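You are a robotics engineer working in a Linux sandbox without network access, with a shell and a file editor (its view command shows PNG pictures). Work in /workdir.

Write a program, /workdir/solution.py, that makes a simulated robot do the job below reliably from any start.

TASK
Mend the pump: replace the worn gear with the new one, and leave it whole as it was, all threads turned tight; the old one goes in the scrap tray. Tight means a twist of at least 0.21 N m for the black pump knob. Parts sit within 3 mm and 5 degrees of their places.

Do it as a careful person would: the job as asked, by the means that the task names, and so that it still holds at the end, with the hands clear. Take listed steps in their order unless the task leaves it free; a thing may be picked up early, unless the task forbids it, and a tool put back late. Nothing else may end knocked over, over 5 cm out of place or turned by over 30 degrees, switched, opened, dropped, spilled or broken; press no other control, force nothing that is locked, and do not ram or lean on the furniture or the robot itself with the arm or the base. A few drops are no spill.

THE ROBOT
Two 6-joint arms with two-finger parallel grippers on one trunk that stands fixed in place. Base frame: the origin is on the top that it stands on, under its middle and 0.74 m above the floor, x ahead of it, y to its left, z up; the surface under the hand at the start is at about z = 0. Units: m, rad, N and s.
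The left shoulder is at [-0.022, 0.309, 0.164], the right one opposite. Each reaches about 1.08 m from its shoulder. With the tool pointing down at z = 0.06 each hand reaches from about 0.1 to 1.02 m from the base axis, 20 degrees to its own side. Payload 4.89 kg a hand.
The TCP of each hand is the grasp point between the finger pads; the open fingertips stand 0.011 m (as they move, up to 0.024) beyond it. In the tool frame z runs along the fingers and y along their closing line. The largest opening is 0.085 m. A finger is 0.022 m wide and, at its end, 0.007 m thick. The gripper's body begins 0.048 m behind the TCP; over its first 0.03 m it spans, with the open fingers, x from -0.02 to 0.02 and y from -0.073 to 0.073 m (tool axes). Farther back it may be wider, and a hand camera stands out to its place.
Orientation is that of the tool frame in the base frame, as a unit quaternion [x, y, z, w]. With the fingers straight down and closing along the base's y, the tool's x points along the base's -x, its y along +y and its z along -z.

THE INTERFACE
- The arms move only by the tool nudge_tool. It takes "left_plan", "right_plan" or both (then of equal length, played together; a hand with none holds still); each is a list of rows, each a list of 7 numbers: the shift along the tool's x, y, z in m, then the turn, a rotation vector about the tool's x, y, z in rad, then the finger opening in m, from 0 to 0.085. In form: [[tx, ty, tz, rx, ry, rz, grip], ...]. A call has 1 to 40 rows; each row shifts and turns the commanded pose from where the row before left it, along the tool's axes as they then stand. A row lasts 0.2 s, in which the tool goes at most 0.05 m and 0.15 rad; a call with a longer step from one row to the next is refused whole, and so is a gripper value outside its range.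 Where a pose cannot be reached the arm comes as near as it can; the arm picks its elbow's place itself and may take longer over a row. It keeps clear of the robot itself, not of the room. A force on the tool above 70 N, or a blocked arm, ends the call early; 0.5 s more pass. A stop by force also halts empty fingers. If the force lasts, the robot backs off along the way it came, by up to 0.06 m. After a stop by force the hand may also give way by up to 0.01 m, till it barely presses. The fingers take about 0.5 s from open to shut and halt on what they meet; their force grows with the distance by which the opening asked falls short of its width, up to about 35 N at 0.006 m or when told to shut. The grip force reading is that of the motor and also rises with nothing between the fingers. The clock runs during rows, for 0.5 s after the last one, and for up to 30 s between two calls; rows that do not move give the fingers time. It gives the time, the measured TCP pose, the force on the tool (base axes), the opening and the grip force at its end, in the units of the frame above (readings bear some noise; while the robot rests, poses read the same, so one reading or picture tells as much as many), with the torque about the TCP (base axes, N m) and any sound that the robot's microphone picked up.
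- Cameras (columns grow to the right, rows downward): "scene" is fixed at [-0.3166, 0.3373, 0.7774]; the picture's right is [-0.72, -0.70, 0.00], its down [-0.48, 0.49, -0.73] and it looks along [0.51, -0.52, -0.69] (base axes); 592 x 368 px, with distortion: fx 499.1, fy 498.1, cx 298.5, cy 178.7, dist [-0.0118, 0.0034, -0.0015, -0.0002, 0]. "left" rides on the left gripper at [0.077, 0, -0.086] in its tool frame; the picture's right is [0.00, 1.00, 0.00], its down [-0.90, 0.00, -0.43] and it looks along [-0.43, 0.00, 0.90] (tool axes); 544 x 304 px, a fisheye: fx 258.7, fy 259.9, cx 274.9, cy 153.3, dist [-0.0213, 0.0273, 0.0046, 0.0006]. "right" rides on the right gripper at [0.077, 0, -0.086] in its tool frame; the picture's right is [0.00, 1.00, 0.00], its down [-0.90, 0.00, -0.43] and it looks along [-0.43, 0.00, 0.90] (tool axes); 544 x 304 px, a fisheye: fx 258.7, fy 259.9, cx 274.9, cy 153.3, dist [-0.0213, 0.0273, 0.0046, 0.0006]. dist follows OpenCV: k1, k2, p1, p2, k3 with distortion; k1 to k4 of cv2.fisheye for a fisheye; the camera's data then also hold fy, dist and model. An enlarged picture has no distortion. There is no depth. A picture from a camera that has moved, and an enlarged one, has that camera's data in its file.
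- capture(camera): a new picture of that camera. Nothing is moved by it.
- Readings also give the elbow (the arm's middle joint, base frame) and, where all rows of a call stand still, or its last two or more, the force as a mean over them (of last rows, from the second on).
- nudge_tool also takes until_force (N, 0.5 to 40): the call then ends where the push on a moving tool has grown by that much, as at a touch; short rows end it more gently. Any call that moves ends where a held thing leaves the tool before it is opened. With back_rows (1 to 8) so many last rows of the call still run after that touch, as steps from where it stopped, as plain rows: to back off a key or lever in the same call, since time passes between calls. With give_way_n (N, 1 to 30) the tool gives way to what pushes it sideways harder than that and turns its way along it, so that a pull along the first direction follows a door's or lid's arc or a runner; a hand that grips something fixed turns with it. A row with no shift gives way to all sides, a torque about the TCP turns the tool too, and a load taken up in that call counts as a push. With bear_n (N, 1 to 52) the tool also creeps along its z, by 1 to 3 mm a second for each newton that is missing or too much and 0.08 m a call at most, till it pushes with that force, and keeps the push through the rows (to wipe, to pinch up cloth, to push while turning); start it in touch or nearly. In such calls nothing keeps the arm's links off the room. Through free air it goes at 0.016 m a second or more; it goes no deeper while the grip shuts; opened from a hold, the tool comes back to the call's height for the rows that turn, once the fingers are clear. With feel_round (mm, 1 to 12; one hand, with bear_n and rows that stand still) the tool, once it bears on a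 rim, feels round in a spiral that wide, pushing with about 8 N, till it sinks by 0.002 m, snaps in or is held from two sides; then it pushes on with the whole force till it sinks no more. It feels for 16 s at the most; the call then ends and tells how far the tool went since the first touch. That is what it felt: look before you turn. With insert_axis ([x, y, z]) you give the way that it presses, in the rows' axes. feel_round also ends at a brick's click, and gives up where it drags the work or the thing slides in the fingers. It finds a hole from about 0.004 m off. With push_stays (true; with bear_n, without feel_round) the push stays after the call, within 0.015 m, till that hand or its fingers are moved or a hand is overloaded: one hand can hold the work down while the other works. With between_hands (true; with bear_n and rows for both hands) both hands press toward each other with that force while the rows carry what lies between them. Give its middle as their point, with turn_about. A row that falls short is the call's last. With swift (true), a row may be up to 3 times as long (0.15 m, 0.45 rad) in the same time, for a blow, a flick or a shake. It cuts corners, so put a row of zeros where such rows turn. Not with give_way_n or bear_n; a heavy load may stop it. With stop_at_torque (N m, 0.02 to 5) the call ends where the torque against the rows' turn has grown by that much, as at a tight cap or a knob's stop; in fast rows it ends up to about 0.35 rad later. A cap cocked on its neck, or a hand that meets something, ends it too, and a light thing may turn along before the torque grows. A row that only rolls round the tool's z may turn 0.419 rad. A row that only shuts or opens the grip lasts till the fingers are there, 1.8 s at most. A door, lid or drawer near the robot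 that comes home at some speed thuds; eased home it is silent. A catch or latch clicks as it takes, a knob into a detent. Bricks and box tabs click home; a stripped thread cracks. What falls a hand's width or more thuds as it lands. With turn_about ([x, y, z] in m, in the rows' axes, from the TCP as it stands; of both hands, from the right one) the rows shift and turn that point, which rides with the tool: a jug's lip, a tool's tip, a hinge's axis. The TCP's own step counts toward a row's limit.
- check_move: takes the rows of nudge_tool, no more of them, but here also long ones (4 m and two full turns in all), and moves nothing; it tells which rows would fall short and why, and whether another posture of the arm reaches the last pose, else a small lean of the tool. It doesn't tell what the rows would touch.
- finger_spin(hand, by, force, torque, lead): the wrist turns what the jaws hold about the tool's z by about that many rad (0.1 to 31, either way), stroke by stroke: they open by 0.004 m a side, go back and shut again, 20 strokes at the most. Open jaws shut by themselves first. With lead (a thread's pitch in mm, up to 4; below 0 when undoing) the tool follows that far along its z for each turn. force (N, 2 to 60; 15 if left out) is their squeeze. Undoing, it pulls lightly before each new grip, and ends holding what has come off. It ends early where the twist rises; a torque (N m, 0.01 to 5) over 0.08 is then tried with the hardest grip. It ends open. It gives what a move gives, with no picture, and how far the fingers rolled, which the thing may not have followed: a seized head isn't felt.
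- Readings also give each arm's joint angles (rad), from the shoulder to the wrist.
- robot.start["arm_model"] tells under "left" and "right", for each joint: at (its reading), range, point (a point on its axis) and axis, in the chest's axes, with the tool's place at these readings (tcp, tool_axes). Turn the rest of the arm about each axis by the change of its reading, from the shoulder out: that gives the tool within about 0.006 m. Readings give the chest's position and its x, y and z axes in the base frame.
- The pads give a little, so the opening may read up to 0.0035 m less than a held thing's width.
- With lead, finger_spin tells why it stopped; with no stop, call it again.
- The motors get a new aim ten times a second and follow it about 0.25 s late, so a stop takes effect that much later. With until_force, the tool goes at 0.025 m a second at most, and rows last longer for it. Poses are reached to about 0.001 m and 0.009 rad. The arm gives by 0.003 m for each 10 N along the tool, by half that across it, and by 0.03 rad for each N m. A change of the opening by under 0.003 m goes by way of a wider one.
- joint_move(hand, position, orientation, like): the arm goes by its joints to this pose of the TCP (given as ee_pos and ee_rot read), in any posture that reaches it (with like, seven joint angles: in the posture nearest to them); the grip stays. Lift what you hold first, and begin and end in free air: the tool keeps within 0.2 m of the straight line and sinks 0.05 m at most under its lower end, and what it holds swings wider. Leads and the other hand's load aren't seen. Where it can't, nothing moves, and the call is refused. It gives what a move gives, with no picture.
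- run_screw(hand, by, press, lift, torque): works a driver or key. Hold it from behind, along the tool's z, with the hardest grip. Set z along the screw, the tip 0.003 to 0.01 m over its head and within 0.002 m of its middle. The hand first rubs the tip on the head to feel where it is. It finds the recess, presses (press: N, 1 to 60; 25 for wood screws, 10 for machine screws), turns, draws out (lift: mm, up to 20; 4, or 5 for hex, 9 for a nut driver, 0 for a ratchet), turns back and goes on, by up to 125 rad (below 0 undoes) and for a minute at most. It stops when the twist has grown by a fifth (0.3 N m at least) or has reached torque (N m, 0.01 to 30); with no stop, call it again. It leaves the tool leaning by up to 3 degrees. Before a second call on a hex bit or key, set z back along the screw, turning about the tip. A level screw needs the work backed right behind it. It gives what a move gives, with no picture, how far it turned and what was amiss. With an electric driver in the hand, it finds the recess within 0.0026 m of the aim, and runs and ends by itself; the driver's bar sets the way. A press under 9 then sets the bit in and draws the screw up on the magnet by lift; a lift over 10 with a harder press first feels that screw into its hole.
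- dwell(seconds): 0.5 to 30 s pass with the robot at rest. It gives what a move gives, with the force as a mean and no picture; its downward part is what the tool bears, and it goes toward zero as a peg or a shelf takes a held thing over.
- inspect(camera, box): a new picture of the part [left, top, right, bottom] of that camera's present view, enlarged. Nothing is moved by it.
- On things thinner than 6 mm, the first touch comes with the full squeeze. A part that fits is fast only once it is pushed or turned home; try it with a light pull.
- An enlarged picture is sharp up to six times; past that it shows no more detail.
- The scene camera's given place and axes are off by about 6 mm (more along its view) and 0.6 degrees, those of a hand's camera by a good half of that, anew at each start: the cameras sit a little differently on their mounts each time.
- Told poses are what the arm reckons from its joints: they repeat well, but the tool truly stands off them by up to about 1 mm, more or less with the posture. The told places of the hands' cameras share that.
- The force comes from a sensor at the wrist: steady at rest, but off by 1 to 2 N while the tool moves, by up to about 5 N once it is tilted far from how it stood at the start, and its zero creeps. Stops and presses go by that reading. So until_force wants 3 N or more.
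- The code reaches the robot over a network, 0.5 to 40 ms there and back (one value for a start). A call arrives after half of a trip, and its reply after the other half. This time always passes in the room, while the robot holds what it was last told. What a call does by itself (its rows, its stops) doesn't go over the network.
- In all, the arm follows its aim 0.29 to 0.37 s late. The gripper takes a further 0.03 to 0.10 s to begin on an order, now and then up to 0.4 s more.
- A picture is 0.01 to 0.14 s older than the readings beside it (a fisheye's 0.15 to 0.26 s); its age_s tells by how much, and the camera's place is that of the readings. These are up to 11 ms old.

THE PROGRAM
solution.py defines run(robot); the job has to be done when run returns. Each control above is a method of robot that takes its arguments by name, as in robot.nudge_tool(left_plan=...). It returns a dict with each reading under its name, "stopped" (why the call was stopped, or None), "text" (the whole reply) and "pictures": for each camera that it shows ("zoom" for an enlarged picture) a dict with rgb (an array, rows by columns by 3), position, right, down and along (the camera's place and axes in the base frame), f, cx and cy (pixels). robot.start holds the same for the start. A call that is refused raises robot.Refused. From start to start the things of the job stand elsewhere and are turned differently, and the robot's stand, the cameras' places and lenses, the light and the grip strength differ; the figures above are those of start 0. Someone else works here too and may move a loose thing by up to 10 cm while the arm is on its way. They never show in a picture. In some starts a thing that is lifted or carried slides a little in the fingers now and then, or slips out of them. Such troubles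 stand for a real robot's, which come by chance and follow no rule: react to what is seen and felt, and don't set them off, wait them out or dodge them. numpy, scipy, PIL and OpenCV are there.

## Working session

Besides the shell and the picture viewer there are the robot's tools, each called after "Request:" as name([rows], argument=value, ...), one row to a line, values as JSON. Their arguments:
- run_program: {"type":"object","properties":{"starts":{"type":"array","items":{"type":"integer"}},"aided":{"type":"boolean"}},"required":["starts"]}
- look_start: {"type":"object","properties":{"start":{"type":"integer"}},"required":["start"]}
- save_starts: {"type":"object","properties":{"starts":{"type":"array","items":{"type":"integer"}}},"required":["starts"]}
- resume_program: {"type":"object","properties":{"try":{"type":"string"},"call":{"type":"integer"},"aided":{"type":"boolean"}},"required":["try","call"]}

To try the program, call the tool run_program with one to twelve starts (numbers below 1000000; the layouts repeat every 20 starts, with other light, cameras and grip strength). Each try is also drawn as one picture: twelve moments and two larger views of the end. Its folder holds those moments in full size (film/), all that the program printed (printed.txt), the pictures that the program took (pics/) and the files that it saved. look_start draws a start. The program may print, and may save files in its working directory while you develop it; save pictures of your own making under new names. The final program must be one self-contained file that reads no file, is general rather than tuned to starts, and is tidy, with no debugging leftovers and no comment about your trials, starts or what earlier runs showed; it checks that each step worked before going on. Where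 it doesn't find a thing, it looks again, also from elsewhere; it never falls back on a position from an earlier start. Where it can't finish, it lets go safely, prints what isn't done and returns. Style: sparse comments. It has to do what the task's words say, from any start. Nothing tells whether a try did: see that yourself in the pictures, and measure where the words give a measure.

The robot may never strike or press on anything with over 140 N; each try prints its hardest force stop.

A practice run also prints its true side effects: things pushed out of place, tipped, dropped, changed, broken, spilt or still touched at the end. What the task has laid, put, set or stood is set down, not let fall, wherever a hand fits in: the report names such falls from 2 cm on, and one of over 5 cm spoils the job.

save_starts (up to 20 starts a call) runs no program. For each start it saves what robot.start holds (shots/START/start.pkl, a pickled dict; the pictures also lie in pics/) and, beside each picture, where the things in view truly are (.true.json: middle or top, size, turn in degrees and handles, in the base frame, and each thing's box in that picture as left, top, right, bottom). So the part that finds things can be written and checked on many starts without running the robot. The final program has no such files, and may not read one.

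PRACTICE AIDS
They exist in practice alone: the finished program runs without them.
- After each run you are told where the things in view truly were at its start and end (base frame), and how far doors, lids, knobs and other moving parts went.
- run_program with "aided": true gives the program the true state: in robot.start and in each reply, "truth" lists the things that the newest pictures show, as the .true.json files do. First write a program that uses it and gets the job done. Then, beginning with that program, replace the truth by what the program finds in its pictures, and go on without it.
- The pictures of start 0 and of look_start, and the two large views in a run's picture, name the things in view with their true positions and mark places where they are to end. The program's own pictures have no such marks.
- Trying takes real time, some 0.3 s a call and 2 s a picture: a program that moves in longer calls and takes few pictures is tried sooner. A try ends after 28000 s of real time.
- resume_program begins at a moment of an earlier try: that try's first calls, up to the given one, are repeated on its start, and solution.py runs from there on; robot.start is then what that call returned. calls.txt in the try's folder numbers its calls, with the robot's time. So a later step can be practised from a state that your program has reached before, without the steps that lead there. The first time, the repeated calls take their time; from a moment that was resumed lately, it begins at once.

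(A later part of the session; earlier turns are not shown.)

```bash
cd /workdir; for s in 2 4 6 8; do echo == $s; cut -c1-330 runs/011_start$s/printed.txt; done
```

```text
== 2
free [np.float64(0.03), np.float64(0.02), np.float64(0.03), np.float64(0.04), np.float64(0.04)] [(-90.0, 0.082)]
grip 0.0307 44.6
undone [(-44.0, 0.082)]
stop 0.2 0.90 -0.12 True [np.float64(-0.03), np.float64(-0.01), np.float64(0.0)] [(-95.0, 0.082)]
stop 0.3 0.17 -0.25 True [np.float64(-0.15), np.float64(-0.04), np.float64(-0.02)] [(-104.0, 0.082)]
stop 0.4 0.13 -0.27 True [np.float64(-0.09), np.float64(0.0), np.float64(0.02)] [(-110.0, 0.082)]
undone [(-24.0, 0.082)]
spin 0.25 86.1 the twist at the wrist rose to the torque asked for {'time': 86.1, 'fingers rolled': 1.344, 'strokes': 3} [(-105.0, 0.081)]
spin 0.4 98.8 the twist at the wrist rose to the torque asked for {'time': 98.8, 'fingers rolled': 0.0, 'strokes': 2} [(-115.0, 0.081)]
free [np.float64(0.02), np.float64(0.02), np.float64(0.02), np.float64(0.02), np.float64(0.02)] [(-90.0, 0.082)]
grip 0.0312 44.6
-0.20 [np.float64(0.04), np.float64(0.04), np.float64(0.04), np.float64(0.04)]  
-0.10 [np.float64(0.09), np.float64(0.03), np.float64(0.05), np.float64(0.05)] [(-85.0, 0.082)] 
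0.00 [np.float64(0.15), np.float64(0.09), np.float64(0.08), np.float64(0.1)]  
0.10 [np.float64(0.18), np.float64(0.14), np.float64(0.09), np.float64(0.08)] [(-97.0, 0.082)] 
0.20 [np.float64(0.18), np.float64(0.1), np.float64(0.12), np.float64(0.13)]  
0.30 [np.float64(0.35), np.float64(0.2), np.float64(0.29), np.float64(0.05)] [(-109.0, 0.081)] 
0.40 [np.float64(0.43), np.float64(0.24), np.float64(0.09), np.float64(0.12)]  
0.50 [np.float64(0.34), np.float64(0.04), np.float64(0.16), np.float64(0.43)] [(-120.0, 0.081)] 
0.60 [np.float64(0.43), np.float64(0.07), np.float64(0.43), np.float64(0.17)]  
0.69 [np.float64(0.54), np.float64(0.22), np.float64(0.57), np.float64(0.16)] [(-130.0, 0.081)] 
0.80 [np.float64(0.74), np.float64(0.31), np.float64(0.21), np.float64(0.29)]  
0.90 [np.float64(0.61), np.float64(0.16), np.float64(-0.08), np.float64(0.38)] [(-135.0, 0.081)] 
1.01 [np.float64(0.28), np.float64(0.06), np.float64(0.32), np.float64(-0.23)]  
1.11 [np.float64(-0.15), np.float64(0.18), np.float64(-0.29), np.float64(-0.31)] [(-135.0, 0.081)] 
1.21 [np.float64(0.28), np.float64(-0.28), np.float64(-0.09), np.float64(-0.27)]  
1.30 [np.float64(0.67), np.float64(0.08), np.float64(0.29), np.float64(0.58)] [(-136.0, 0.081)] 
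1.39 [np.float64(0.77), np.float64(0.42), np.float64(0.58), np.float64(0.27)]  
1.50 [np.float64(0.41), np.float64(0.12), np.float64(0.51), np.float64(0.49)] [(-141.0, 0.081)] 
1.60 [np.float64(0.42), np.float64(-0.09), np.float64(0.29), np.float64(0.1)]  
1.70 [np.float64(0.28), np.float64(-0.06), np.float64(-0.46), np.float64(-0.43)] [(-141.0, 0.081)] 
1.81 [np.float64(0.2), np.float64(-0.11), np.float64(0.21), np.float64(-0.56)]  
1.90 [np.float64(0.52), np.float64(0.53), np.float64(-0.19), np.float64(0.35)] [(-142.0, 0.081)] 
The pump is mended.
calls 172 robot s 211 real s 505
== 4
free [np.float64(0.01), np.float64(0.01), np.float64(0.01), np.float64(0.01), np.float64(0.02)] [(-90.0, 0.082)]
grip 0.0311 35.7
undone [(-44.0, 0.082)]
stop 0.2 0.88 -0.11 True [np.float64(-0.06), np.float64(-0.04), np.float64(-0.03)] [(-95.0, 0.082)]
stop 0.3 0.15 -0.2 True [np.float64(-0.16), np.float64(-0.06), np.float64(0.05)] [(-103.0, 0.082)]
stop 0.4 0.15 -0.21 True [np.float64(-0.11), np.float64(0.0), np.float64(-0.09)] [(-111.0, 0.081)]
undone [(-33.0, 0.082)]
spin 0.25 85.1 the twist at the wrist rose to the torque asked for {'time': 85.1, 'fingers rolled': 1.379, 'strokes': 3} [(-118.0, 0.081)]
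spin 0.4 97.3 the twist at the wrist rose to the torque asked for {'time': 97.3, 'fingers rolled': 0.0, 'strokes': 2} [(-119.0, 0.081)]
free [np.float64(0.02), np.float64(0.02), np.float64(0.03), np.float64(0.03), np.float64(0.02)] [(-90.0, 0.082)]
grip 0.0311 35.6
-0.20 [np.float64(0.02), np.float64(-0.01), np.float64(-0.01), np.float64(0.0)]  
-0.10 [np.float64(0.04), np.float64(0.02), np.float64(0.0), np.float64(-0.01)] [(-84.0, 0.082)] 
-0.00 [np.float64(0.13), np.float64(0.07), np.float64(0.02), np.float64(-0.01)]  
0.10 [np.float64(0.12), np.float64(0.02), np.float64(0.02), np.float64(-0.08)] [(-93.0, 0.082)] 
0.20 [np.float64(0.22), np.float64(0.07), np.float64(0.02), np.float64(0.01)]  
0.30 [np.float64(0.22), np.float64(0.1), np.float64(-0.11), np.float64(-0.06)] [(-103.0, 0.082)] 
0.40 [np.float64(0.21), np.float64(0.23), np.float64(-0.15), np.float64(0.07)]  
0.50 [np.float64(0.29), np.float64(0.35), np.float64(0.13), np.float64(-0.08)] [(-113.0, 0.081)] 
0.59 [np.float64(0.53), np.float64(0.13), np.float64(0.22), np.float64(0.32)]  
0.69 [np.float64(0.31), np.float64(0.06), np.float64(0.26), np.float64(0.39)] [(-122.0, 0.081)] 
0.79 [np.float64(0.7), np.float64(0.49), np.float64(0.54), np.float64(0.62)]  
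0.89 [np.float64(0.56), np.float64(0.56), np.float64(-0.09), np.float64(0.4)] [(-131.0, 0.081)] 
0.99 [np.float64(0.32), np.float64(0.51), np.float64(0.43), np.float64(0.13)]  
1.10 [np.float64(0.44), np.float64(-0.1), np.float64(-0.14), np.float64(-0.02)] [(-132.0, 0.081)] 
1.20 [np.float64(-0.21), np.float64(-0.32), np.float64(-0.01), np.float64(0.15)]  
1.30 [np.float64(-0.1), np.float64(0.24), np.float64(-0.08), np.float64(-0.5)] [(-131.0, 0.081)] 
1.39 [np.float64(0.68), np.float64(0.6), np.float64(-0.12), np.float64(-0.01)]  
1.49 [np.float64(0.14), np.float64(-0.03), np.float64(0.15), np.float64(0.4)] [(-133.0, 0.081)] 
1.60 [np.float64(0.07), np.float64(-0.13), np.float64(0.21), np.float64(-0.1)]  
1.70 [np.float64(0.38), np.float64(-0.12), np.float64(-0.24), np.float64(0.09)] [(-133.0, 0.081)] 
1.80 [np.float64(0.05), np.float64(0.2), np.float64(-0.26), np.float64(-0.24)]  
1.90 [np.float64(0.15), np.float64(0.28), np.float64(0.18), np.float64(-0.32)] [(-133.0, 0.081)] 
The pump is mended.
calls 172 robot s 206 real s 485
== 6
free [np.float64(0.01), np.float64(0.0), np.float64(0.0), np.float64(0.0), np.float64(0.01)] [(-90.0, 0.082)]
grip 0.0311 40.6
undone [(-44.0, 0.082)]
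stop 0.2 0.94 -0.18 True [np.float64(-0.12), np.float64(-0.08), np.float64(-0.05)] [(-97.0, 0.082)]
stop 0.3 0.24 -0.27 True [np.float64(-0.15), np.float64(-0.16), np.float64(-0.07)] [(-104.0, 0.082)]
stop 0.4 0.14 -0.15 True [np.float64(-0.31), np.float64(-0.06), np.float64(-0.06)] [(-111.0, 0.081)]
undone [(-24.0, 0.082)]
spin 0.25 82.8 the twist at the wrist rose to the torque asked for {'time': 82.8, 'fingers rolled': 1.414, 'strokes': 3} [(-106.0, 0.081)]
spin 0.4 95.3 the twist at the wrist rose to the torque asked for {'time': 95.3, 'fingers rolled': 0.0, 'strokes': 2} [(-113.0, 0.081)]
free [np.float64(0.0), np.float64(0.0), np.float64(0.0), np.float64(0.0), np.float64(-0.01)] [(-90.0, 0.082)]
grip 0.0305 41.1
-0.20 [np.float64(0.03), np.float64(0.01), np.float64(0.01), np.float64(0.01)]  
-0.10 [np.float64(0.04), np.float64(0.03), np.float64(0.02), np.float64(0.03)] [(-84.0, 0.082)] 
0.00 [np.float64(0.07), np.float64(0.05), np.float64(0.04), np.float64(0.03)]  
0.10 [np.float64(0.13), np.float64(0.1), np.float64(0.0), np.float64(0.01)] [(-96.0, 0.082)] 
0.20 [np.float64(0.19), np.float64(0.02), np.float64(-0.03), np.float64(0.11)]  
0.30 [np.float64(0.17), np.float64(0.08), np.float64(0.13), np.float64(-0.03)] [(-106.0, 0.082)] 
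0.40 [np.float64(0.31), np.float64(0.22), np.float64(-0.07), np.float64(-0.05)]  
0.50 [np.float64(0.33), np.float64(0.39), np.float64(0.24), np.float64(0.19)] [(-116.0, 0.081)] 
0.60 [np.float64(0.33), np.float64(0.23), np.float64(-0.02), np.float64(0.25)]  
0.70 [np.float64(0.45), np.float64(0.38), np.float64(0.01), np.float64(0.52)] [(-126.0, 0.081)] 
0.80 [np.float64(0.35), np.float64(0.05), np.float64(0.11), np.float64(0.07)]  
0.90 [np.float64(0.36), np.float64(-0.01), np.float64(0.3), np.float64(-0.05)] [(-131.0, 0.081)] 
1.01 [np.float64(0.39), np.float64(-0.06), np.float64(0.14), np.float64(-0.06)]  
1.11 [np.float64(0.16), np.float64(0.25), np.float64(-0.22), np.float64(0.08)] [(-132.0, 0.081)] 
1.21 [np.float64(0.04), np.float64(0.05), np.float64(-0.02), np.float64(0.01)]  
1.30 [np.float64(0.35), np.float64(0.46), np.float64(-0.26), np.float64(-0.18)] [(-132.0, 0.081)] 
1.39 [np.float64(0.53), np.float64(0.13), np.float64(0.19), np.float64(0.15)]  
1.50 [np.float64(0.23), np.float64(-0.03), np.float64(-0.05), np.float64(0.08)] [(-135.0, 0.081)] 
1.60 [np.float64(0.24), np.float64(-0.14), np.float64(0.03), np.float64(0.13)]  
1.70 [np.float64(-0.35), np.float64(-0.02), np.float64(0.06), np.float64(0.13)] [(-135.0, 0.081)] 
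1.81 [np.float64(0.14), np.float64(0.17), np.float64(0.16), np.float64(0.08)]  
1.89 [np.float64(0.63), np.float64(0.01), np.float64(-0.04), np.float64(-0.1)] [(-135.0, 0.081)] 
The pump is mended.
calls 172 robot s 199 real s 479
== 8
free [np.float64(0.01), np.float64(0.01), np.float64(0.0), np.float64(0.0), np.float64(0.0)] [(-90.0, 0.082)]
grip 0.0313 45.3
undone [(-44.0, 0.082)]
stop 0.2 0.93 -0.17 True [np.float64(-0.11), np.float64(-0.05), np.float64(-0.03)] [(-97.0, 0.082)]
stop 0.3 0.13 -0.28 True [np.float64(-0.13), np.float64(-0.05), np.float64(-0.11)] [(-104.0, 0.082)]
stop 0.4 0.11 -0.25 True [np.float64(-0.03), np.float64(0.0), np.float64(0.02)] [(-110.0, 0.081)]
undone [(-25.0, 0.082)]
spin 0.25 84.5 the twist at the wrist rose to the torque asked for {'time': 84.5, 'fingers rolled': 1.379, 'strokes': 3} [(-118.0, 0.081)]
spin 0.4 96.7 the twist at the wrist rose to the torque asked for {'time': 96.7, 'fingers rolled': 0.0, 'strokes': 2} [(-120.0, 0.081)]
free [np.float64(0.01), np.float64(0.01), np.float64(0.01), np.float64(0.02), np.float64(0.01)] [(-90.0, 0.082)]
grip 0.0313 45.3
-0.20 [np.float64(0.04), np.float64(0.02), np.float64(-0.04), np.float64(-0.01)]  
-0.10 [np.float64(0.02), np.float64(-0.02), np.float64(-0.03), np.float64(0.03)] [(-84.0, 0.082)] 
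0.00 [np.float64(0.08), np.float64(0.03), np.float64(0.03), np.float64(-0.03)]  
0.10 [np.float64(0.15), np.float64(0.07), np.float64(-0.04), np.float64(-0.04)] [(-94.0, 0.082)] 
0.20 [np.float64(0.1), np.float64(0.05), np.float64(0.01), np.float64(-0.16)]  
0.30 [np.float64(0.19), np.float64(0.13), np.float64(0.05), np.float64(-0.06)] [(-104.0, 0.082)] 
0.40 [np.float64(0.01), np.float64(0.12), np.float64(-0.05), np.float64(-0.11)]  
0.50 [np.float64(0.13), np.float64(0.27), np.float64(0.02), np.float64(0.07)] [(-113.0, 0.081)] 
0.60 [np.float64(0.21), np.float64(0.18), np.float64(0.25), np.float64(0.1)]  
0.69 [np.float64(0.62), np.float64(0.25), np.float64(-0.11), np.float64(0.24)] [(-123.0, 0.081)] 
0.80 [np.float64(0.66), np.float64(0.7), np.float64(0.17), np.float64(-0.09)]  
0.89 [np.float64(0.18), np.float64(0.76), np.float64(0.36), np.float64(0.6)] [(-132.0, 0.081)] 
0.99 [np.float64(0.0), np.float64(0.6), np.float64(-0.16), np.float64(0.68)]  
1.09 [np.float64(0.49), np.float64(0.24), np.float64(0.16), np.float64(0.62)] [(-140.0, 0.081)] 
1.20 [np.float64(0.63), np.float64(-0.02), np.float64(0.5), np.float64(-0.12)]  
1.30 [np.float64(0.32), np.float64(0.12), np.float64(0.34), np.float64(0.03)] [(-141.0, 0.081)] 
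1.40 [np.float64(0.21), np.float64(-0.3), np.float64(-0.22), np.float64(0.19)]  
1.50 [np.float64(0.45), np.float64(0.14), np.float64(0.41), np.float64(0.35)] [(-141.0, 0.081)] 
1.59 [np.float64(0.46), np.float64(0.33), np.float64(0.59), np.float64(0.36)]  
1.69 [np.float64(0.62), np.float64(0.72), np.float64(0.03), np.float64(0.52)] [(-145.0, 0.081)] 
1.80 [np.float64(0.43), np.float64(-0.19), np.float64(0.5), np.float64(0.23)]  
1.90 [np.float64(0.41), np.float64(-0.04), np.float64(0.34), np.float64(0.13)] [(-146.0, 0.081)] 
The pump is mended.
calls 172 robot s 202 real s 478
```

```bash
cd /workdir && ls && cat build.sh && wc -l src/*.py && cat src/a_head.py
```

```text
build.sh
dbg.py
dev0.py
dev1.py
e1.py
e2.py
e3.py
e4.py
e5.py
e6.py
lib0.py
mock.py
mont.py
pics
runs
shots
solution.py
src
start0
t1.py
t2.py
t3.py
t4.py
t5.py
t6.py
t_list.py
#!/bin/bash
cd /workdir; cat src/a_head.py src/b_vision.py src/b2_scene.py src/c_arm.py src/d_bench.py $(ls src/d2_*.py 2>/dev/null) src/e_job.py "$@" > solution.py; python -m pyflakes solution.py 2>/dev/null | head; python -c "import ast;ast.parse(open('solution.py').read())"; wc -l solution.py
   94 src/a_head.py
  113 src/b2_scene.py
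  300 src/b_vision.py
  138 src/c_arm.py
  255 src/d_bench.py
  359 src/e_job.py
 1259 total
"""Mend the gear pump: open it, scrap the worn gear, fit the new one, close and tighten it."""
import cv2
import numpy as np
from scipy.ndimage import gaussian_filter1d, map_coordinates
from scipy.optimize import least_squares
from scipy.spatial.transform import Rotation as Rot

PI = np.pi
UP = np.array([0.0, 0.0, 1.0])

# The pump: distances from its middle and heights over the table.
STUD_OUT, GEAR_OUT = 0.051, 0.0164
CHAMBER_Z, HOUSING_Z, COVER_Z, STUD_Z = 0.030, 0.046, 0.070, 0.085
PITCH, THREAD_LENGTH = 0.001, 0.0065
TRAY_FLOOR = 0.004


class Failed(Exception):
    """The job cannot go on."""


class Slipped(Exception):
    """The part has left the fingers."""


def frame(p, yaw=0.0):
    T = np.eye(4)
    T[:3, :3] = Rot.from_rotvec([0, 0, yaw]).as_matrix()
    T[:3, 3] = p
    return T


def moved(T, step):
    """T shifted and turned along its own axes."""
    D = np.eye(4)
    D[:3, :3] = Rot.from_rotvec(step[3:6]).as_matrix()
    D[:3, 3] = step[:3]
    return T @ D


def shifted(T, d):
    return frame(d) @ T


def apply(T, X):
    return X @ T[:3, :3].T + T[:3, 3]


inv = np.linalg.inv


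def pos(T):
    return T[:3, 3].copy()


def yaw_of(T):
    return np.arctan2(T[1, 0] - T[0, 1], T[0, 0] + T[1, 1])


def tilt_of(T):
    return np.arccos(np.clip(T[2, 2], -1, 1))


def wrap(a, period=2 * PI):
    return (a + period / 2) % period - period / 2


def heading(a):
    return np.array([np.cos(a), np.sin(a), 0.0])


def apart(a, b):
    return np.hypot(a[0] - b[0], a[1] - b[1])


def step_between(A, B):
    D = inv(A) @ B
    return np.r_[pos(D), Rot.from_matrix(D[:3, :3]).as_rotvec()]


def backed(T, d):
    """The hand drawn back along its fingers."""
    return moved(T, [0, 0, d, 0, 0, 0])


def at_height(T, z):
    return shifted(T, (z - T[2, 3]) * UP)


def turned_near(T, yaw, period):
    """The level pose that looks like T and is nearest to this yaw."""
    return frame(pos(T), yaw + wrap(yaw_of(T) - yaw, period))
```

```bash
cd /workdir && cat src/b_vision.py
```

```text
class View:
    """A picture from a hand's camera; mount is the correction of the told camera pose."""

    def __init__(self, pic, mount, hand, gap):
        self.rgb, self.hand, self.gap = np.asarray(pic["rgb"])[..., :3], hand, gap
        self.told = frame(pic["position"])
        self.told[:3, :3] = Rot.from_matrix(np.c_[pic["right"], pic["down"], pic["along"]]).as_matrix()
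        self.f = np.array([pic["f"], pic.get("fy", pic["f"])])
        self.c = np.array([pic["cx"], pic["cy"]])
        self.dist = pic["dist"] if pic.get("model") == "fisheye" else None
        self.mount(mount)

    def mount(self, mount):
        self.pose = moved(self.told, mount)
        self.eye = pos(self.pose)

    def project(self, X):
        v = (X - self.eye) @ self.pose[:3, :3]
        if self.dist is None:
            return v[..., :2] / np.maximum(v[..., 2:], 1e-3) * self.f + self.c
        r = np.hypot(v[..., 0], v[..., 1]) + 1e-9
        a = np.minimum(np.arctan2(r, v[..., 2]), 1.4)
        a = a * (1 + sum(k * a ** (2 * i + 2) for i, k in enumerate(self.dist)))
        return v[..., :2] * (a / r)[..., None] * self.f + self.c

    def sees(self, X, margin=2):
        """Whether the points are in the picture and their lines of sight pass the fingers."""
        uv = self.project(X)
        ok = (uv > margin).all(-1) & (uv < np.array(self.rgb.shape[1::-1]) - 1 - margin).all(-1)
        if self.dist is not None:
            ok &= np.linalg.norm((uv - self.c) / self.f, axis=-1) < 1.02
        eye = apply(inv(self.hand), self.eye)
        d = apply(inv(self.hand), X) - eye
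        for x in (-0.012, 0.0, 0.012):
            t = (x - eye[0]) / np.maximum(d[..., 0], 1e-6)
            out, z = np.abs(eye[1] + t * d[..., 1]) - self.gap / 2, eye[2] + t * d[..., 2]
            finger = (z > 1.8 * self.gap ** 2 - 0.026) & (out > -0.002) & (out < 0.012 + 0.6 * np.maximum(z + 0.01, 0))
            ok &= ~finger & (z < 0.04)
        return ok

    def plan(self, image, centre, half, res):
        """The image laid onto the level plane through centre: columns along x, rows along y."""
        g = np.arange(-round(half / res), round(half / res) + 1) * res
        X = np.stack(np.broadcast_arrays(centre[0] + g[None, :], centre[1] + g[:, None], centre[2]), -1)
        uv = self.project(X).astype(np.float32)
        flat = cv2.remap(image, uv[..., 0], uv[..., 1], cv2.INTER_LINEAR, borderMode=cv2.BORDER_REPLICATE)
        return flat, self.sees(X)


def blackness(rgb):
    """High where dark and not green, since a highlight can make black as light as the table."""
    c = np.log(rgb.astype(np.float32) + 15)
    return 0.3 * c[..., 0] - 0.9 * c[..., 1] + 0.3 * c[..., 2]


def blueness(rgb):
    c = rgb.astype(np.float32)
    return (c[..., 2] - 0.5 * c[..., 0] - 0.5 * c[..., 1]) / (c.sum(-1) + 30)


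def brownness(rgb):
    c = rgb.astype(np.float32)
    return (c[..., 0] - c[..., 2]) / (c.sum(-1) + 30)


def redness(rgb):
    c = rgb.astype(np.float32)
    return (c[..., 0] - 0.5 * c[..., 1] - 0.5 * c[..., 2]) / (c.sum(-1) + 30)


def whiteness(rgb):
    c = np.log(rgb.astype(np.float32) + 8)
    return 0.7 * c[..., 0] - 0.75 * c[..., 1] + 0.3 * c[..., 2]


class Prism:
    RES, HALF = 0.0001, 700

    def __init__(self, corners, low, high, spacing=0.0008):
        self.corners, self.low, self.high = corners, low, high
        ring = np.vstack([corners, corners[:1]])
        run = np.r_[0, np.cumsum(np.linalg.norm(np.diff(ring, axis=0), axis=1))]
        s = np.arange(0, run[-1], spacing)

        def at(t):
            return np.stack([np.interp(t % run[-1], run, ring[:, i]) for i in (0, 1)], -1)

        t = at(s + 0.0003) - at(s - 0.0003)
        self.points = at(s)
        self.normals = np.c_[t[:, 1], -t[:, 0], 0 * s] / np.linalg.norm(t, axis=1)[:, None]
        self.mask = np.zeros((2 * self.HALF + 1,) * 2, np.uint8)
        cv2.fillPoly(self.mask, [np.round((corners / self.RES + self.HALF) * 16).astype(np.int32)], 1, shift=4)

    def hides(self, eye, X):
        """Whether the lines of sight through X meet the prism, all in the part's frame."""
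        d = X - eye
        z = np.linspace(self.low, self.high, 24)[:, None]
        xy = eye[:2] + d[:, :2] * ((z - eye[2]) / d[:, 2])[..., None]
        i = np.clip(np.round(xy / self.RES).astype(int) + self.HALF, 0, 2 * self.HALF)
        return self.mask[i[..., 1], i[..., 0]].any(0)


def star(count, profile):
    """Outline with count lobes, from (along, across) points of half a lobe in mm."""
    half = np.array([complex(*p) for p in profile]) / 1000
    lobe = np.r_[half[:0:-1].conj(), half]
    z = np.concatenate([lobe * np.exp(2j * PI * k / count) for k in range(count)])
    return np.c_[z.real, z.imag]


def disc(r):
    return r * np.array([heading(a)[:2] for a in np.arange(48) * PI / 24])


def oblong(a, b, r):
    return np.array([[sx * (a - r), sy * (b - r)] + r * heading((k + t) * PI / 2)[:2]
                     for k, (sx, sy) in enumerate([(1, 1), (-1, 1), (-1, -1), (1, -1)])
                     for t in np.linspace(0, 1, 7)])


class Shape:
    """A thing as upright prisms; its frame lies in the middle of its foot, x along a lobe or its length."""

    def __init__(self, name, prisms, fold, look, colour, width=None, grip_z=None):
        self.name, self.prisms, self.look, self.colour = name, prisms, look, colour
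        self.period, self.round = 2 * PI / fold, fold > 2
        self.width, self.grip_z = width, grip_z
        self.top = prisms[0].high
        self.radius = np.linalg.norm(prisms[0].corners, axis=1).max()
        self.area = cv2.contourArea(prisms[0].corners.astype(np.float32))
        rim = disc(self.radius)[::4] if self.round else prisms[0].points[::12]
        self.foot = np.c_[np.vstack([rim, [0, 0]]), np.zeros(len(rim) + 1)]

    def distance(self, X):
        """How far the points, given in its frame, are from it."""
        gaps = []
        for prism in self.prisms:
            size = np.abs(prism.corners).max(0)
            if self.round:
                side = np.hypot(X[..., 0], X[..., 1]) - size[0]
            else:
                side = np.linalg.norm(np.maximum(np.abs(X[..., :2]) - size, 0), axis=-1)
            gaps.append(np.hypot(np.maximum(side, 0), np.maximum(X[..., 2] - prism.high, 0)))
        return np.min(gaps, 0)

    def shadow(self, eye, yaw, res, half):
        """What it covers of the plane of its top face, seen from eye (counted from its foot)."""
        n, turn = 2 * half + 1, frame(0, yaw)[:2, :2]
        image = np.zeros((3 * n, 3 * n), np.uint8)
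        for prism in self.prisms:
            for z in np.linspace(prism.low, prism.high, 10):
                xy = eye[:2] + (prism.corners @ turn.T - eye[:2]) * (eye[2] - self.top) / (eye[2] - z)
                cv2.fillPoly(image, [np.round(((xy / res + half) * 3 + 1) * 16).astype(np.int32)], 255, shift=4)
        return cv2.resize(image, (n, n), interpolation=cv2.INTER_AREA).astype(np.float32) / 255

    def silhouette(self, eye):
        """Points and normals of the outline that stands against the background."""
        body = self.prisms[0]
        points, normals = [], []
        for z in (body.high, body.low):
            X = np.c_[body.points, np.full(len(body.points), z)]
            d = X - eye
            side = (d * body.normals).sum(1) / d[:, 2] * (body.high - body.low)
            keep = side < 0.0003 if z == body.high else side > 0.0025
            for prism in self.prisms:
                for out in (0.0005, 0.001):
                    keep &= ~prism.hides(eye, X + out * body.normals)
            points.append(X[keep])
            normals.append(body.normals[keep])
        return np.vstack(points), np.vstack(normals)


GEAR_BODY = [Prism(star(10, [(19.45, 0), (19.35, 0.8), (16.1, 2.25), (11.7, 2.15), (11.4, 3.6)]), 0.0003, 0.0147),
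             Prism(disc(0.0063), 0.015, 0.036)]
KNOB_BODY = [Prism(star(6, [(16.0, 0), (15.4, 2.5), (13.0, 4.4), (11.4, 6.5)]), 0.0075, 0.0225),
             Prism(disc(0.009), 0.0, 0.0075)]
COVER_BODY = [Prism(oblong(0.066, 0.028, 0.005), 0.0, 0.024, 0.0015)]
TRAY_BODY = [Prism(oblong(0.065, 0.05, 0.008), 0.0, 0.028)]
PUMP_BODY = [Prism(oblong(0.081, 0.061, 0.002), 0.0, 0.008), Prism(oblong(0.067, 0.029, 0.002), 0.0, 0.093),
             Prism(oblong(0.01, 0.048, 0.002), 0.0, 0.04)]
KNOB = Shape("knob", KNOB_BODY, 6, blackness, "black", 0.032, 0.029)
NEW_GEAR = Shape("new gear", GEAR_BODY, 10, blueness, "blue", 0.0125, 0.042)
WORN_GEAR = Shape("worn gear", GEAR_BODY, 10, brownness, "brown", 0.0125, 0.042)
COVER = Shape("cover", COVER_BODY, 2, whiteness, "white", 0.056, 0.024)
TRAY = Shape("scrap tray", TRAY_BODY, 2, redness, "red")
PUMP = Shape("pump", PUMP_BODY, 2, whiteness, "white")


def match(view, shape, near, reach):
    """Best (score, pose) of the upright part within reach of near."""
    res, half = shape.radius / 36, 64
    image = cv2.GaussianBlur(shape.look(view.rgb), (0, 0), 1.0)
    flat, seen = view.plan(image, near + shape.top * UP, reach + half * res, res)
    flat[~seen] = np.median(flat)
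    best = (-1.0, frame(near))
    count = 12 if shape.round else 60
    for yaw in np.arange(count) * shape.period / count:
        body = shape.shadow(view.eye - near, yaw, res, half)
        band = cv2.dilate(body, cv2.getStructuringElement(cv2.MORPH_ELLIPSE, (13, 13)))
        scores = cv2.matchTemplate(flat, body, cv2.TM_CCOEFF_NORMED, mask=(band > 0).astype(np.float32))
        _, score, _, at = cv2.minMaxLoc(np.where(np.abs(scores) <= 1, scores, 0))
        if score > best[0]:
            offset = (np.array(at) - (scores.shape[0] - 1) / 2) * res
            best = (score, frame(near + [*offset, 0], yaw))
    return best


class Edges:
    """The picture's edges within reach of the part's expected silhouette."""

    def __init__(self, view, image, shape, pose, reach):
        X, N = shape.silhouette(apply(inv(pose), view.eye))
        keep = view.sees(apply(pose, X), 6)
        self.view, self.X, N = view, X[keep], N[keep]
        uv = view.project(apply(pose, self.X))
        t = view.project(apply(pose, self.X + 1e-4 * np.cross(UP, N))) - uv
        n = np.c_[t[:, 1], -t[:, 0]] / np.linalg.norm(t, axis=1)[:, None]
        self.n = n * np.sign((n * (view.project(apply(pose, self.X + 1e-4 * N)) - uv)).sum(1))[:, None]
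        self.metre = np.linalg.norm(pos(pose) - view.eye) / view.f[0]
        span = max(3.0, reach / self.metre)
        s = np.arange(-span - 3, span + 3.01, 0.5)
        line = uv[:, None] + self.n[:, None] * s[:, None]
        profile = map_coordinates(image, [line[..., 1], line[..., 0]], order=1, mode="nearest")
        drop = -gaussian_filter1d(profile, 2.4, axis=1, order=1, mode="nearest") * 7
        i = 1 + np.argmax((drop * np.exp(-0.7 * (s / span) ** 2))[:, 1:-1], 1)
        rows = np.arange(len(i))
        for _ in range(2):
            i = np.clip(i + np.sign(drop[rows, i + 1] - drop[rows, i - 1]).astype(int)
                        * (np.maximum(drop[rows, i + 1], drop[rows, i - 1]) > drop[rows, i]), 1, len(s) - 2)
        a, b, c = (drop[rows, i + k] for k in (-1, 0, 1))
        found = s[i] + 0.25 * np.clip((c - a) / np.maximum(2 * b - a - c, 1e-9), -2, 2)
        self.uv = uv + self.n * found[:, None]
        self.weight = np.clip((b - 0.015) / 0.06, 0, 1)

    def misses(self, pose):
        return ((self.view.project(apply(pose, self.X)) - self.uv) * self.n).sum(1) * self.metre

    def cost(self, pose):
        e = self.misses(pose) / 0.00015
        return 0.5 * self.weight * np.sign(e) * np.sqrt(np.log1p(e * e))

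    def support(self, pose):
        good = (np.abs(self.misses(pose)) < max(0.0003, self.metre)) & (self.weight > 0.25)
        return good.sum() / max(len(good), 20)


FLAT = np.array([0.01, 0.01, 1e-6, 1e-6, 1e-6, 0.3])


def refine(view, shape, pose, freedom=FLAT, reaches=(0.0015, 0.0007, 0.0004), axes=None):
    """Fit the silhouette; freedom is the expected error along and about the axes."""
    image = shape.look(view.rgb)
    axes = pose if axes is None else axes
    local = inv(axes) @ pose
    x = np.zeros(6)
    for reach in reaches:
        edges = Edges(view, image, shape, moved(axes, x * freedom) @ local, reach)
        x = least_squares(lambda x: np.r_[edges.cost(moved(axes, x * freedom) @ local), x], x, max_nfev=25).x
    pose = moved(axes, x * freedom) @ local
    return edges.support(pose), pose


def calibrate(views, shape, poses):
    """Camera mount and level poses of like parts, from views that were taken round them."""
    scale = np.r_[[0.004] * 3, [0.007] * 3, np.tile([0.01, 0.01, 0.3], len(poses))]

    def unpack(x):
        x = x * scale
        for view in views:
            view.mount(x[:6])
        return x[:6], [moved(T, [a, b, 0, 0, 0, c]) for T, (a, b, c) in zip(poses, x[6:].reshape(-1, 3))]

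    def cost(x):
        now = unpack(x)[1]
        return np.concatenate([x] + [edges.cost(now[k]) for k, edges in sights])

    def plain_cost(x):
        now = unpack(x)[1]
        return np.concatenate([x] + [0.3 * edges.weight * edges.misses(now[k]) / 0.0005 for k, edges in sights])

    images = [shape.look(view.rgb) for view in views]
    x = np.zeros(len(scale))
    for reach in (0.009, 0.003):
        now, sights = unpack(x)[1], []
        for view, image in zip(views, images):
            for k, pose in enumerate(now):
                found = turned_near(match(view, shape, pos(pose), reach)[1], yaw_of(pose), shape.period)
                support, found = refine(view, shape, found, FLAT + [0, 0, 0.004, 0, 0, 0])
                if support > 0.5:
                    sights.append((k, Edges(view, image, shape, found, 0.0004)))
        x = least_squares(plain_cost, x, loss="soft_l1").x
    for reach in (0.0008, 0.0004):
        now = unpack(x)[1]
        sights = [(k, Edges(view, image, shape, pose, reach))
                  for view, image in zip(views, images) for k, pose in enumerate(now)]
        x = least_squares(cost, x, max_nfev=30).x
    mount, now = unpack(x)
    return mount, now, [edges.support(now[k]) for k, edges in sights]
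```

```bash
cd /workdir && cat src/b2_scene.py src/c_arm.py
```

```text
def colours(view):
    """Masks by colour, judged against the green table top."""
    c = np.log(cv2.GaussianBlur(view.rgb.astype(np.float32), (0, 0), 0.7) + 8)
    green = c[..., 1] - 0.5 * (c[..., 0] + c[..., 2])
    c -= np.median(c[green > np.percentile(green, 75)], 0)
    r, b, light = c[..., 0] - c[..., 1], c[..., 2] - c[..., 1], c.mean(-1)
    table = (np.abs(r + b) < 0.13) & (np.abs(r - b) < 0.25) & (light > -0.85)
    masks = {"table": table,
             "white": ~table & (np.abs(r - b) < 0.3) & (light > -0.25),
             "black": ~table & (np.abs(r - b) < 0.2) & (light < 0.3),
             "blue": (b - r > 0.17) & (b > 0.24) & (light < 0.45) & (light > -0.9),
             "brown": (r - b > 0.2) & (r < 0.65) & (b < 0.1),
             "red": (r > 0.45) & (c[..., 0] > -0.4)}
    return {name: mask.astype(np.float32) for name, mask in masks.items()}


def ring_share(mask, at, radius):
    a = np.arange(48) * PI / 24
    return map_coordinates(mask, [at[1] + radius * np.sin(a), at[0] + radius * np.cos(a)], order=0).mean()


def sightings(view, shape, ground=None):
    """Rough poses of the patches on the table that have the shape's colour and size, the likeliest first."""
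    centre, half, res = np.array([view.eye[0], view.eye[1], shape.top * 0.8]), 0.7, 0.002
    masks = colours(view)
    patch, seen = view.plan(masks[shape.colour], centre, half, res)
    table = view.plan(masks["table"], centre, half, res)[0] * seen
    g = np.arange(len(patch)) * res - half
    if ground:
        table = np.maximum(table, ground(np.stack(np.broadcast_arrays(centre[0] + g, centre[1] + g[:, None], 0), -1)))
    found = []
    for outline in cv2.findContours(((patch > 0.5) & seen).astype(np.uint8), cv2.RETR_EXTERNAL,
                                    cv2.CHAIN_APPROX_SIMPLE)[0]:
        at, (a, b), angle = cv2.minAreaRect(outline)
        size = cv2.contourArea(outline) * res ** 2 / shape.area
        long = max(a, b) * res / (2 * shape.radius)
        if 0.45 < size < 3 and 0.6 < long < 1.7:
            share = ring_share(table, at, max(a, b) * 0.6 + 3)
            p = np.r_[centre[:2] + np.array(at) * res - half, 0]
            if share > 0.35:
                found.append((abs(np.log(size)) - share, frame(p, np.radians(angle + 90 * (b > a)))))
    return [T for _, T in sorted(found, key=lambda f: f[0])]


def pump_sightings(views):
    """Rough poses of two black knobs on a white cover that stand at their true height, the likeliest first."""
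    centre, half, res = np.array([0.3, 0, COVER_Z + 0.016]), 0.6, 0.002
    spots, white, table = 0, 0, 0
    for view in views:
        masks = colours(view)
        dark, seen = view.plan(-np.log(view.rgb.mean(-1) + 40).astype(np.float32), centre, half, res)
        spots = spots + (cv2.GaussianBlur(dark, (0, 0), 4) - cv2.GaussianBlur(dark, (0, 0), 9)) * seen / len(views)
        white = np.maximum(white, view.plan(masks["white"], centre, half, res)[0])
        table = np.maximum(table, view.plan(masks["table"], centre * [1, 1, 0], half, res)[0])
    peaks = np.argwhere((spots == cv2.dilate(spots, np.ones((15, 15)))) & (spots > 0.05))[:, ::-1]
    found = []
    for i, a in enumerate(peaks):
        for b in peaks[:i]:
            miss = abs(np.linalg.norm(a - b) * res - 2 * STUD_OUT)
            middle = (a + b) / 2
            if miss < 0.01 and ring_share(white, middle, 4) > 0.7 and ring_share(table, middle, 0.115 / res) > 0.45:
                score = min(spots[a[1], a[0]], spots[b[1], b[0]]) - 10 * miss
                found.append((-score, frame([*(centre[:2] + middle * res - half), 0], np.arctan2(*(a - b)[::-1]))))
    return [T for _, T in sorted(found, key=lambda f: f[0])]


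class Thing:
    """Something on the table; home is the place that it has in the whole pump."""

    def __init__(self, shape, pose, home=None):
        self.shape, self.pose, self.home = shape, pose, home

    def distance(self, X):
        return self.shape.distance(apply(inv(self.pose), X))


class Table:
    """Maps of the bare table top, and of the room beside the leaning leaflet and the walls."""
    CENTRE, HALF, RES, STOREY = np.array([0.3, 0.0, 0.0]), 0.8, 0.005, 0.03

    def __init__(self, views, known):
        g = np.arange(round(2 * self.HALF / self.RES) + 1) * self.RES - self.HALF
        cells = self.CENTRE + np.stack(np.broadcast_arrays(g, g[:, None], 0), -1)
        bare = pale = False
        for view in views:
            masks = colours(view)
            table, seen = view.plan(masks["table"], self.CENTRE, self.HALF, self.RES)
            bare = bare | (table > 0.5) & seen
            pale = pale | (view.plan(masks["white"], self.CENTRE, self.HALF, self.RES)[0] > 0.5) & seen
        gap = np.min([thing.distance(cells) for thing in known], 0)
        self.bare = self.reach_of(~cv2.medianBlur((bare | (gap < 0.012)).astype(np.uint8), 3).astype(bool))
        tall = (pale & ~bare & (gap > 0.012) & (cells[..., 0] > 0.15)).astype(np.uint8)
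        tall = cv2.morphologyEx(tall, cv2.MORPH_OPEN, np.ones((3, 3)))
        _, label, stats, _ = cv2.connectedComponentsWithStats(tall)
        tall = (stats[label, cv2.CC_STAT_AREA] * self.RES ** 2 > 0.004) & (label > 0)
        tall = cv2.morphologyEx(tall.astype(np.uint8), cv2.MORPH_CLOSE, np.ones((25, 25))).astype(bool) & ~bare
        self.storeys = np.array([self.reach_of(tall & np.roll(tall, int(0.42 * k * self.STOREY / self.RES), 1))
                                 for k in range(10)] + [np.ones(tall.shape)])

    def reach_of(self, mask):
        return cv2.distanceTransform((~mask).astype(np.uint8), cv2.DIST_L2, 5) * self.RES

    def cell(self, X):
        i = np.round((X - self.CENTRE + self.HALF)[..., :2] / self.RES).astype(int).clip(0, len(self.bare) - 1)
        return i[..., 1], i[..., 0]

    def margin(self, X):
        return self.bare[self.cell(X)]

    def room(self, X):
        return self.storeys[((X[..., 2] / self.STOREY).astype(int).clip(0, 10), *self.cell(X))]


FLIP = np.array([-1.0, 1.0, -1.0])


class Arm:
    """One arm. Its poses are those of the hand frame: z up the fingers, x away from the camera."""

    def __init__(self, robot, side):
        self.robot, self.side = robot, side
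        self.sign = 1 if side == "right" else -1
        model = robot.start["arm_model"][side]
        self.base = np.array(model["point"][0])
        self.roll_limit = model["range"][6][1] - 0.12
        self.lens, self.mount = robot.start["pictures"][side], np.zeros(6)
        self.opening, self.load, self.offset = 0.085, None, None
        self.read(robot.start)
        self.aim = self.pose.copy()

    def read(self, reply):
        def get(key):
            return np.array(reply[f"{self.side}_{key}"])

        self.reply = reply
        self.pose = frame(get("ee_pos"))
        self.pose[:3, :3] = Rot.from_quat(get("ee_rot")).as_matrix() * FLIP
        self.gap, self.joints = float(get("finger_gap")), get("joint angles")
        self.force = get("mean force" if f"{self.side}_mean force" in reply else "contact_force")
        self.twist = get("torque")[2]
        self.stopped = reply["stopped"]

    def unwound(self, T):
        """T's yaw, counted the way the wrist now stands."""
        now = self.sign * (self.joints[0] - self.joints[6])
        return now + wrap(yaw_of(T) - now)

    def yaw_range(self, T):
        d = apply(T, 0.242 * UP) - self.base
        middle = np.arctan2(d[1], d[0]) - self.sign * np.arcsin(min(1, 0.133 / np.hypot(d[0], d[1])))
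        return middle - self.roll_limit, middle + self.roll_limit

    def may_reach(self, T):
        """A quick test of the wrist's travel."""
        low, high = self.yaw_range(T)
        return abs(wrap(yaw_of(T) - (low + high) / 2)) < self.roll_limit + 0.01

    def yaw_for(self, T, before):
        low, high = self.yaw_range(T)
        options = yaw_of(T) + 2 * PI * np.arange(-1, 2)
        return min(options, key=lambda a: abs(a - before) + 100 * max(low - a, a - high, 0))

    def row(self, step):
        return [*map(float, step[:3] * FLIP), *map(float, step[3:6] * FLIP), self.opening]

    def still(self, count=1):
        return [self.row(np.zeros(6))] * count

    def poses(self, path, stride, turn):
        """The steps from the commanded pose through the path."""
        A, a = self.aim, self.unwound(self.aim)
        for B in path:
            b = self.yaw_for(B, a)
            lean_a, lean_b = (Rot.from_matrix((frame(0, -y) @ T)[:3, :3]).as_rotvec() for T, y in ((A, a), (B, b)))
            n = int(max(1, np.ceil(np.linalg.norm(pos(B) - pos(A)) / stride),
                        np.ceil((abs(b - a) + np.linalg.norm(lean_b - lean_a)) / turn)))
            for t in np.arange(1, n + 1) / n:
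                yield moved(frame(pos(A) + t * (pos(B) - pos(A)), a + t * (b - a)),
                            np.r_[0, 0, 0, lean_a + t * (lean_b - lean_a)])
            A, a = B, b

    def rows(self, path, stride=0.04, turn=0.14):
        poses = [self.aim, *self.poses(path, stride, turn)]
        return [self.row(step_between(A, B)) for A, B in zip(poses, poses[1:])]

    def roll(self, angle, rise=0.0, rate=0.4):
        n = int(abs(angle) / rate) + 1
        return [self.row(np.array([0, 0, rise, 0, 0, angle]) / n)] * n

    def play(self, rows, **options):
        """Run the rows and keep track of the commanded pose; True if nothing stopped them."""
        for i in range(0, len(rows), 40):
            self.read(self.robot.nudge_tool(**{self.side + "_plan": rows[i:i + 40]}, **options))
            for row in rows[i:i + 40]:
                self.aim = moved(self.aim, np.array(row[:6]) * np.tile(FLIP, 2))
            if self.stopped or "bear_n" in options:
                self.resync()
            if self.stopped:
                return False
        return True

    def resync(self):
        """Take the measured pose for the commanded one wherever they have clearly parted."""
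        d = step_between(self.aim, self.pose)
        self.aim = moved(self.aim, d * (np.abs(d) > [0.001, 0.001, 0.0005, 0.02, 0.02, 0.02]))

    def go(self, *path, stride=0.04, settle=2):
        """Move through free air, and learn from the rest pose where the commanded one lies."""
        done = self.play(self.rows(path, stride) + self.still(settle))
        d = step_between(self.aim, self.pose)
        slack = np.array([0.0006] * 3 + [0.007] * 3)
        self.aim = moved(self.aim, d - 0.7 * np.clip(d, -slack, slack))
        return done and np.linalg.norm(pos(self.pose) - pos(path[-1])) < 0.006

    def can(self, path):
        try:
            reply = self.robot.check_move(**{self.side + "_plan": self.rows(path, 4.0, 1.6)})
        except self.robot.Refused:
            return False
        return "short" not in reply["text"]

        self.opening = float(opening)
        self.play(self.still())

    def holds(self, shape):
        return -0.005 < self.gap - shape.width < 0.003

    def feel(self, goal, force):
        """Move slowly to the goal; True if it touched something on the way."""
        return not self.play(self.rows([goal], 0.005), until_force=force)

    def view(self, picture):
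        return View(picture, self.mount, self.pose, self.gap)

    def capture(self):
        return self.view(self.robot.capture(camera=self.side)["pictures"][self.side])

    def zoom(self, centre, radius):
        """Enlarged picture of a ball."""
        v = apply(inv(self.pose), centre) * FLIP - [0.077, 0, -0.086]
        x, y, z = v[1], v @ [-0.902, 0, -0.431], v @ [-0.431, 0, 0.902]
        r = np.hypot(x, y) + 1e-9
        size = np.array(np.shape(self.lens["rgb"])[1::-1])
        middle = self.lens["f"] * np.arctan2(r, z) / r * np.array([x, y]) + [self.lens["cx"], self.lens["cy"]]
        middle = np.clip(middle, 0, size)
        half = max(self.lens["f"] * radius / np.linalg.norm(v), 30)
        box = np.r_[np.maximum(middle - half, 0), np.minimum(middle + half, size)]
        return self.view(self.robot.inspect(camera=self.side, box=[int(b) for b in box])["pictures"]["zoom"])
```

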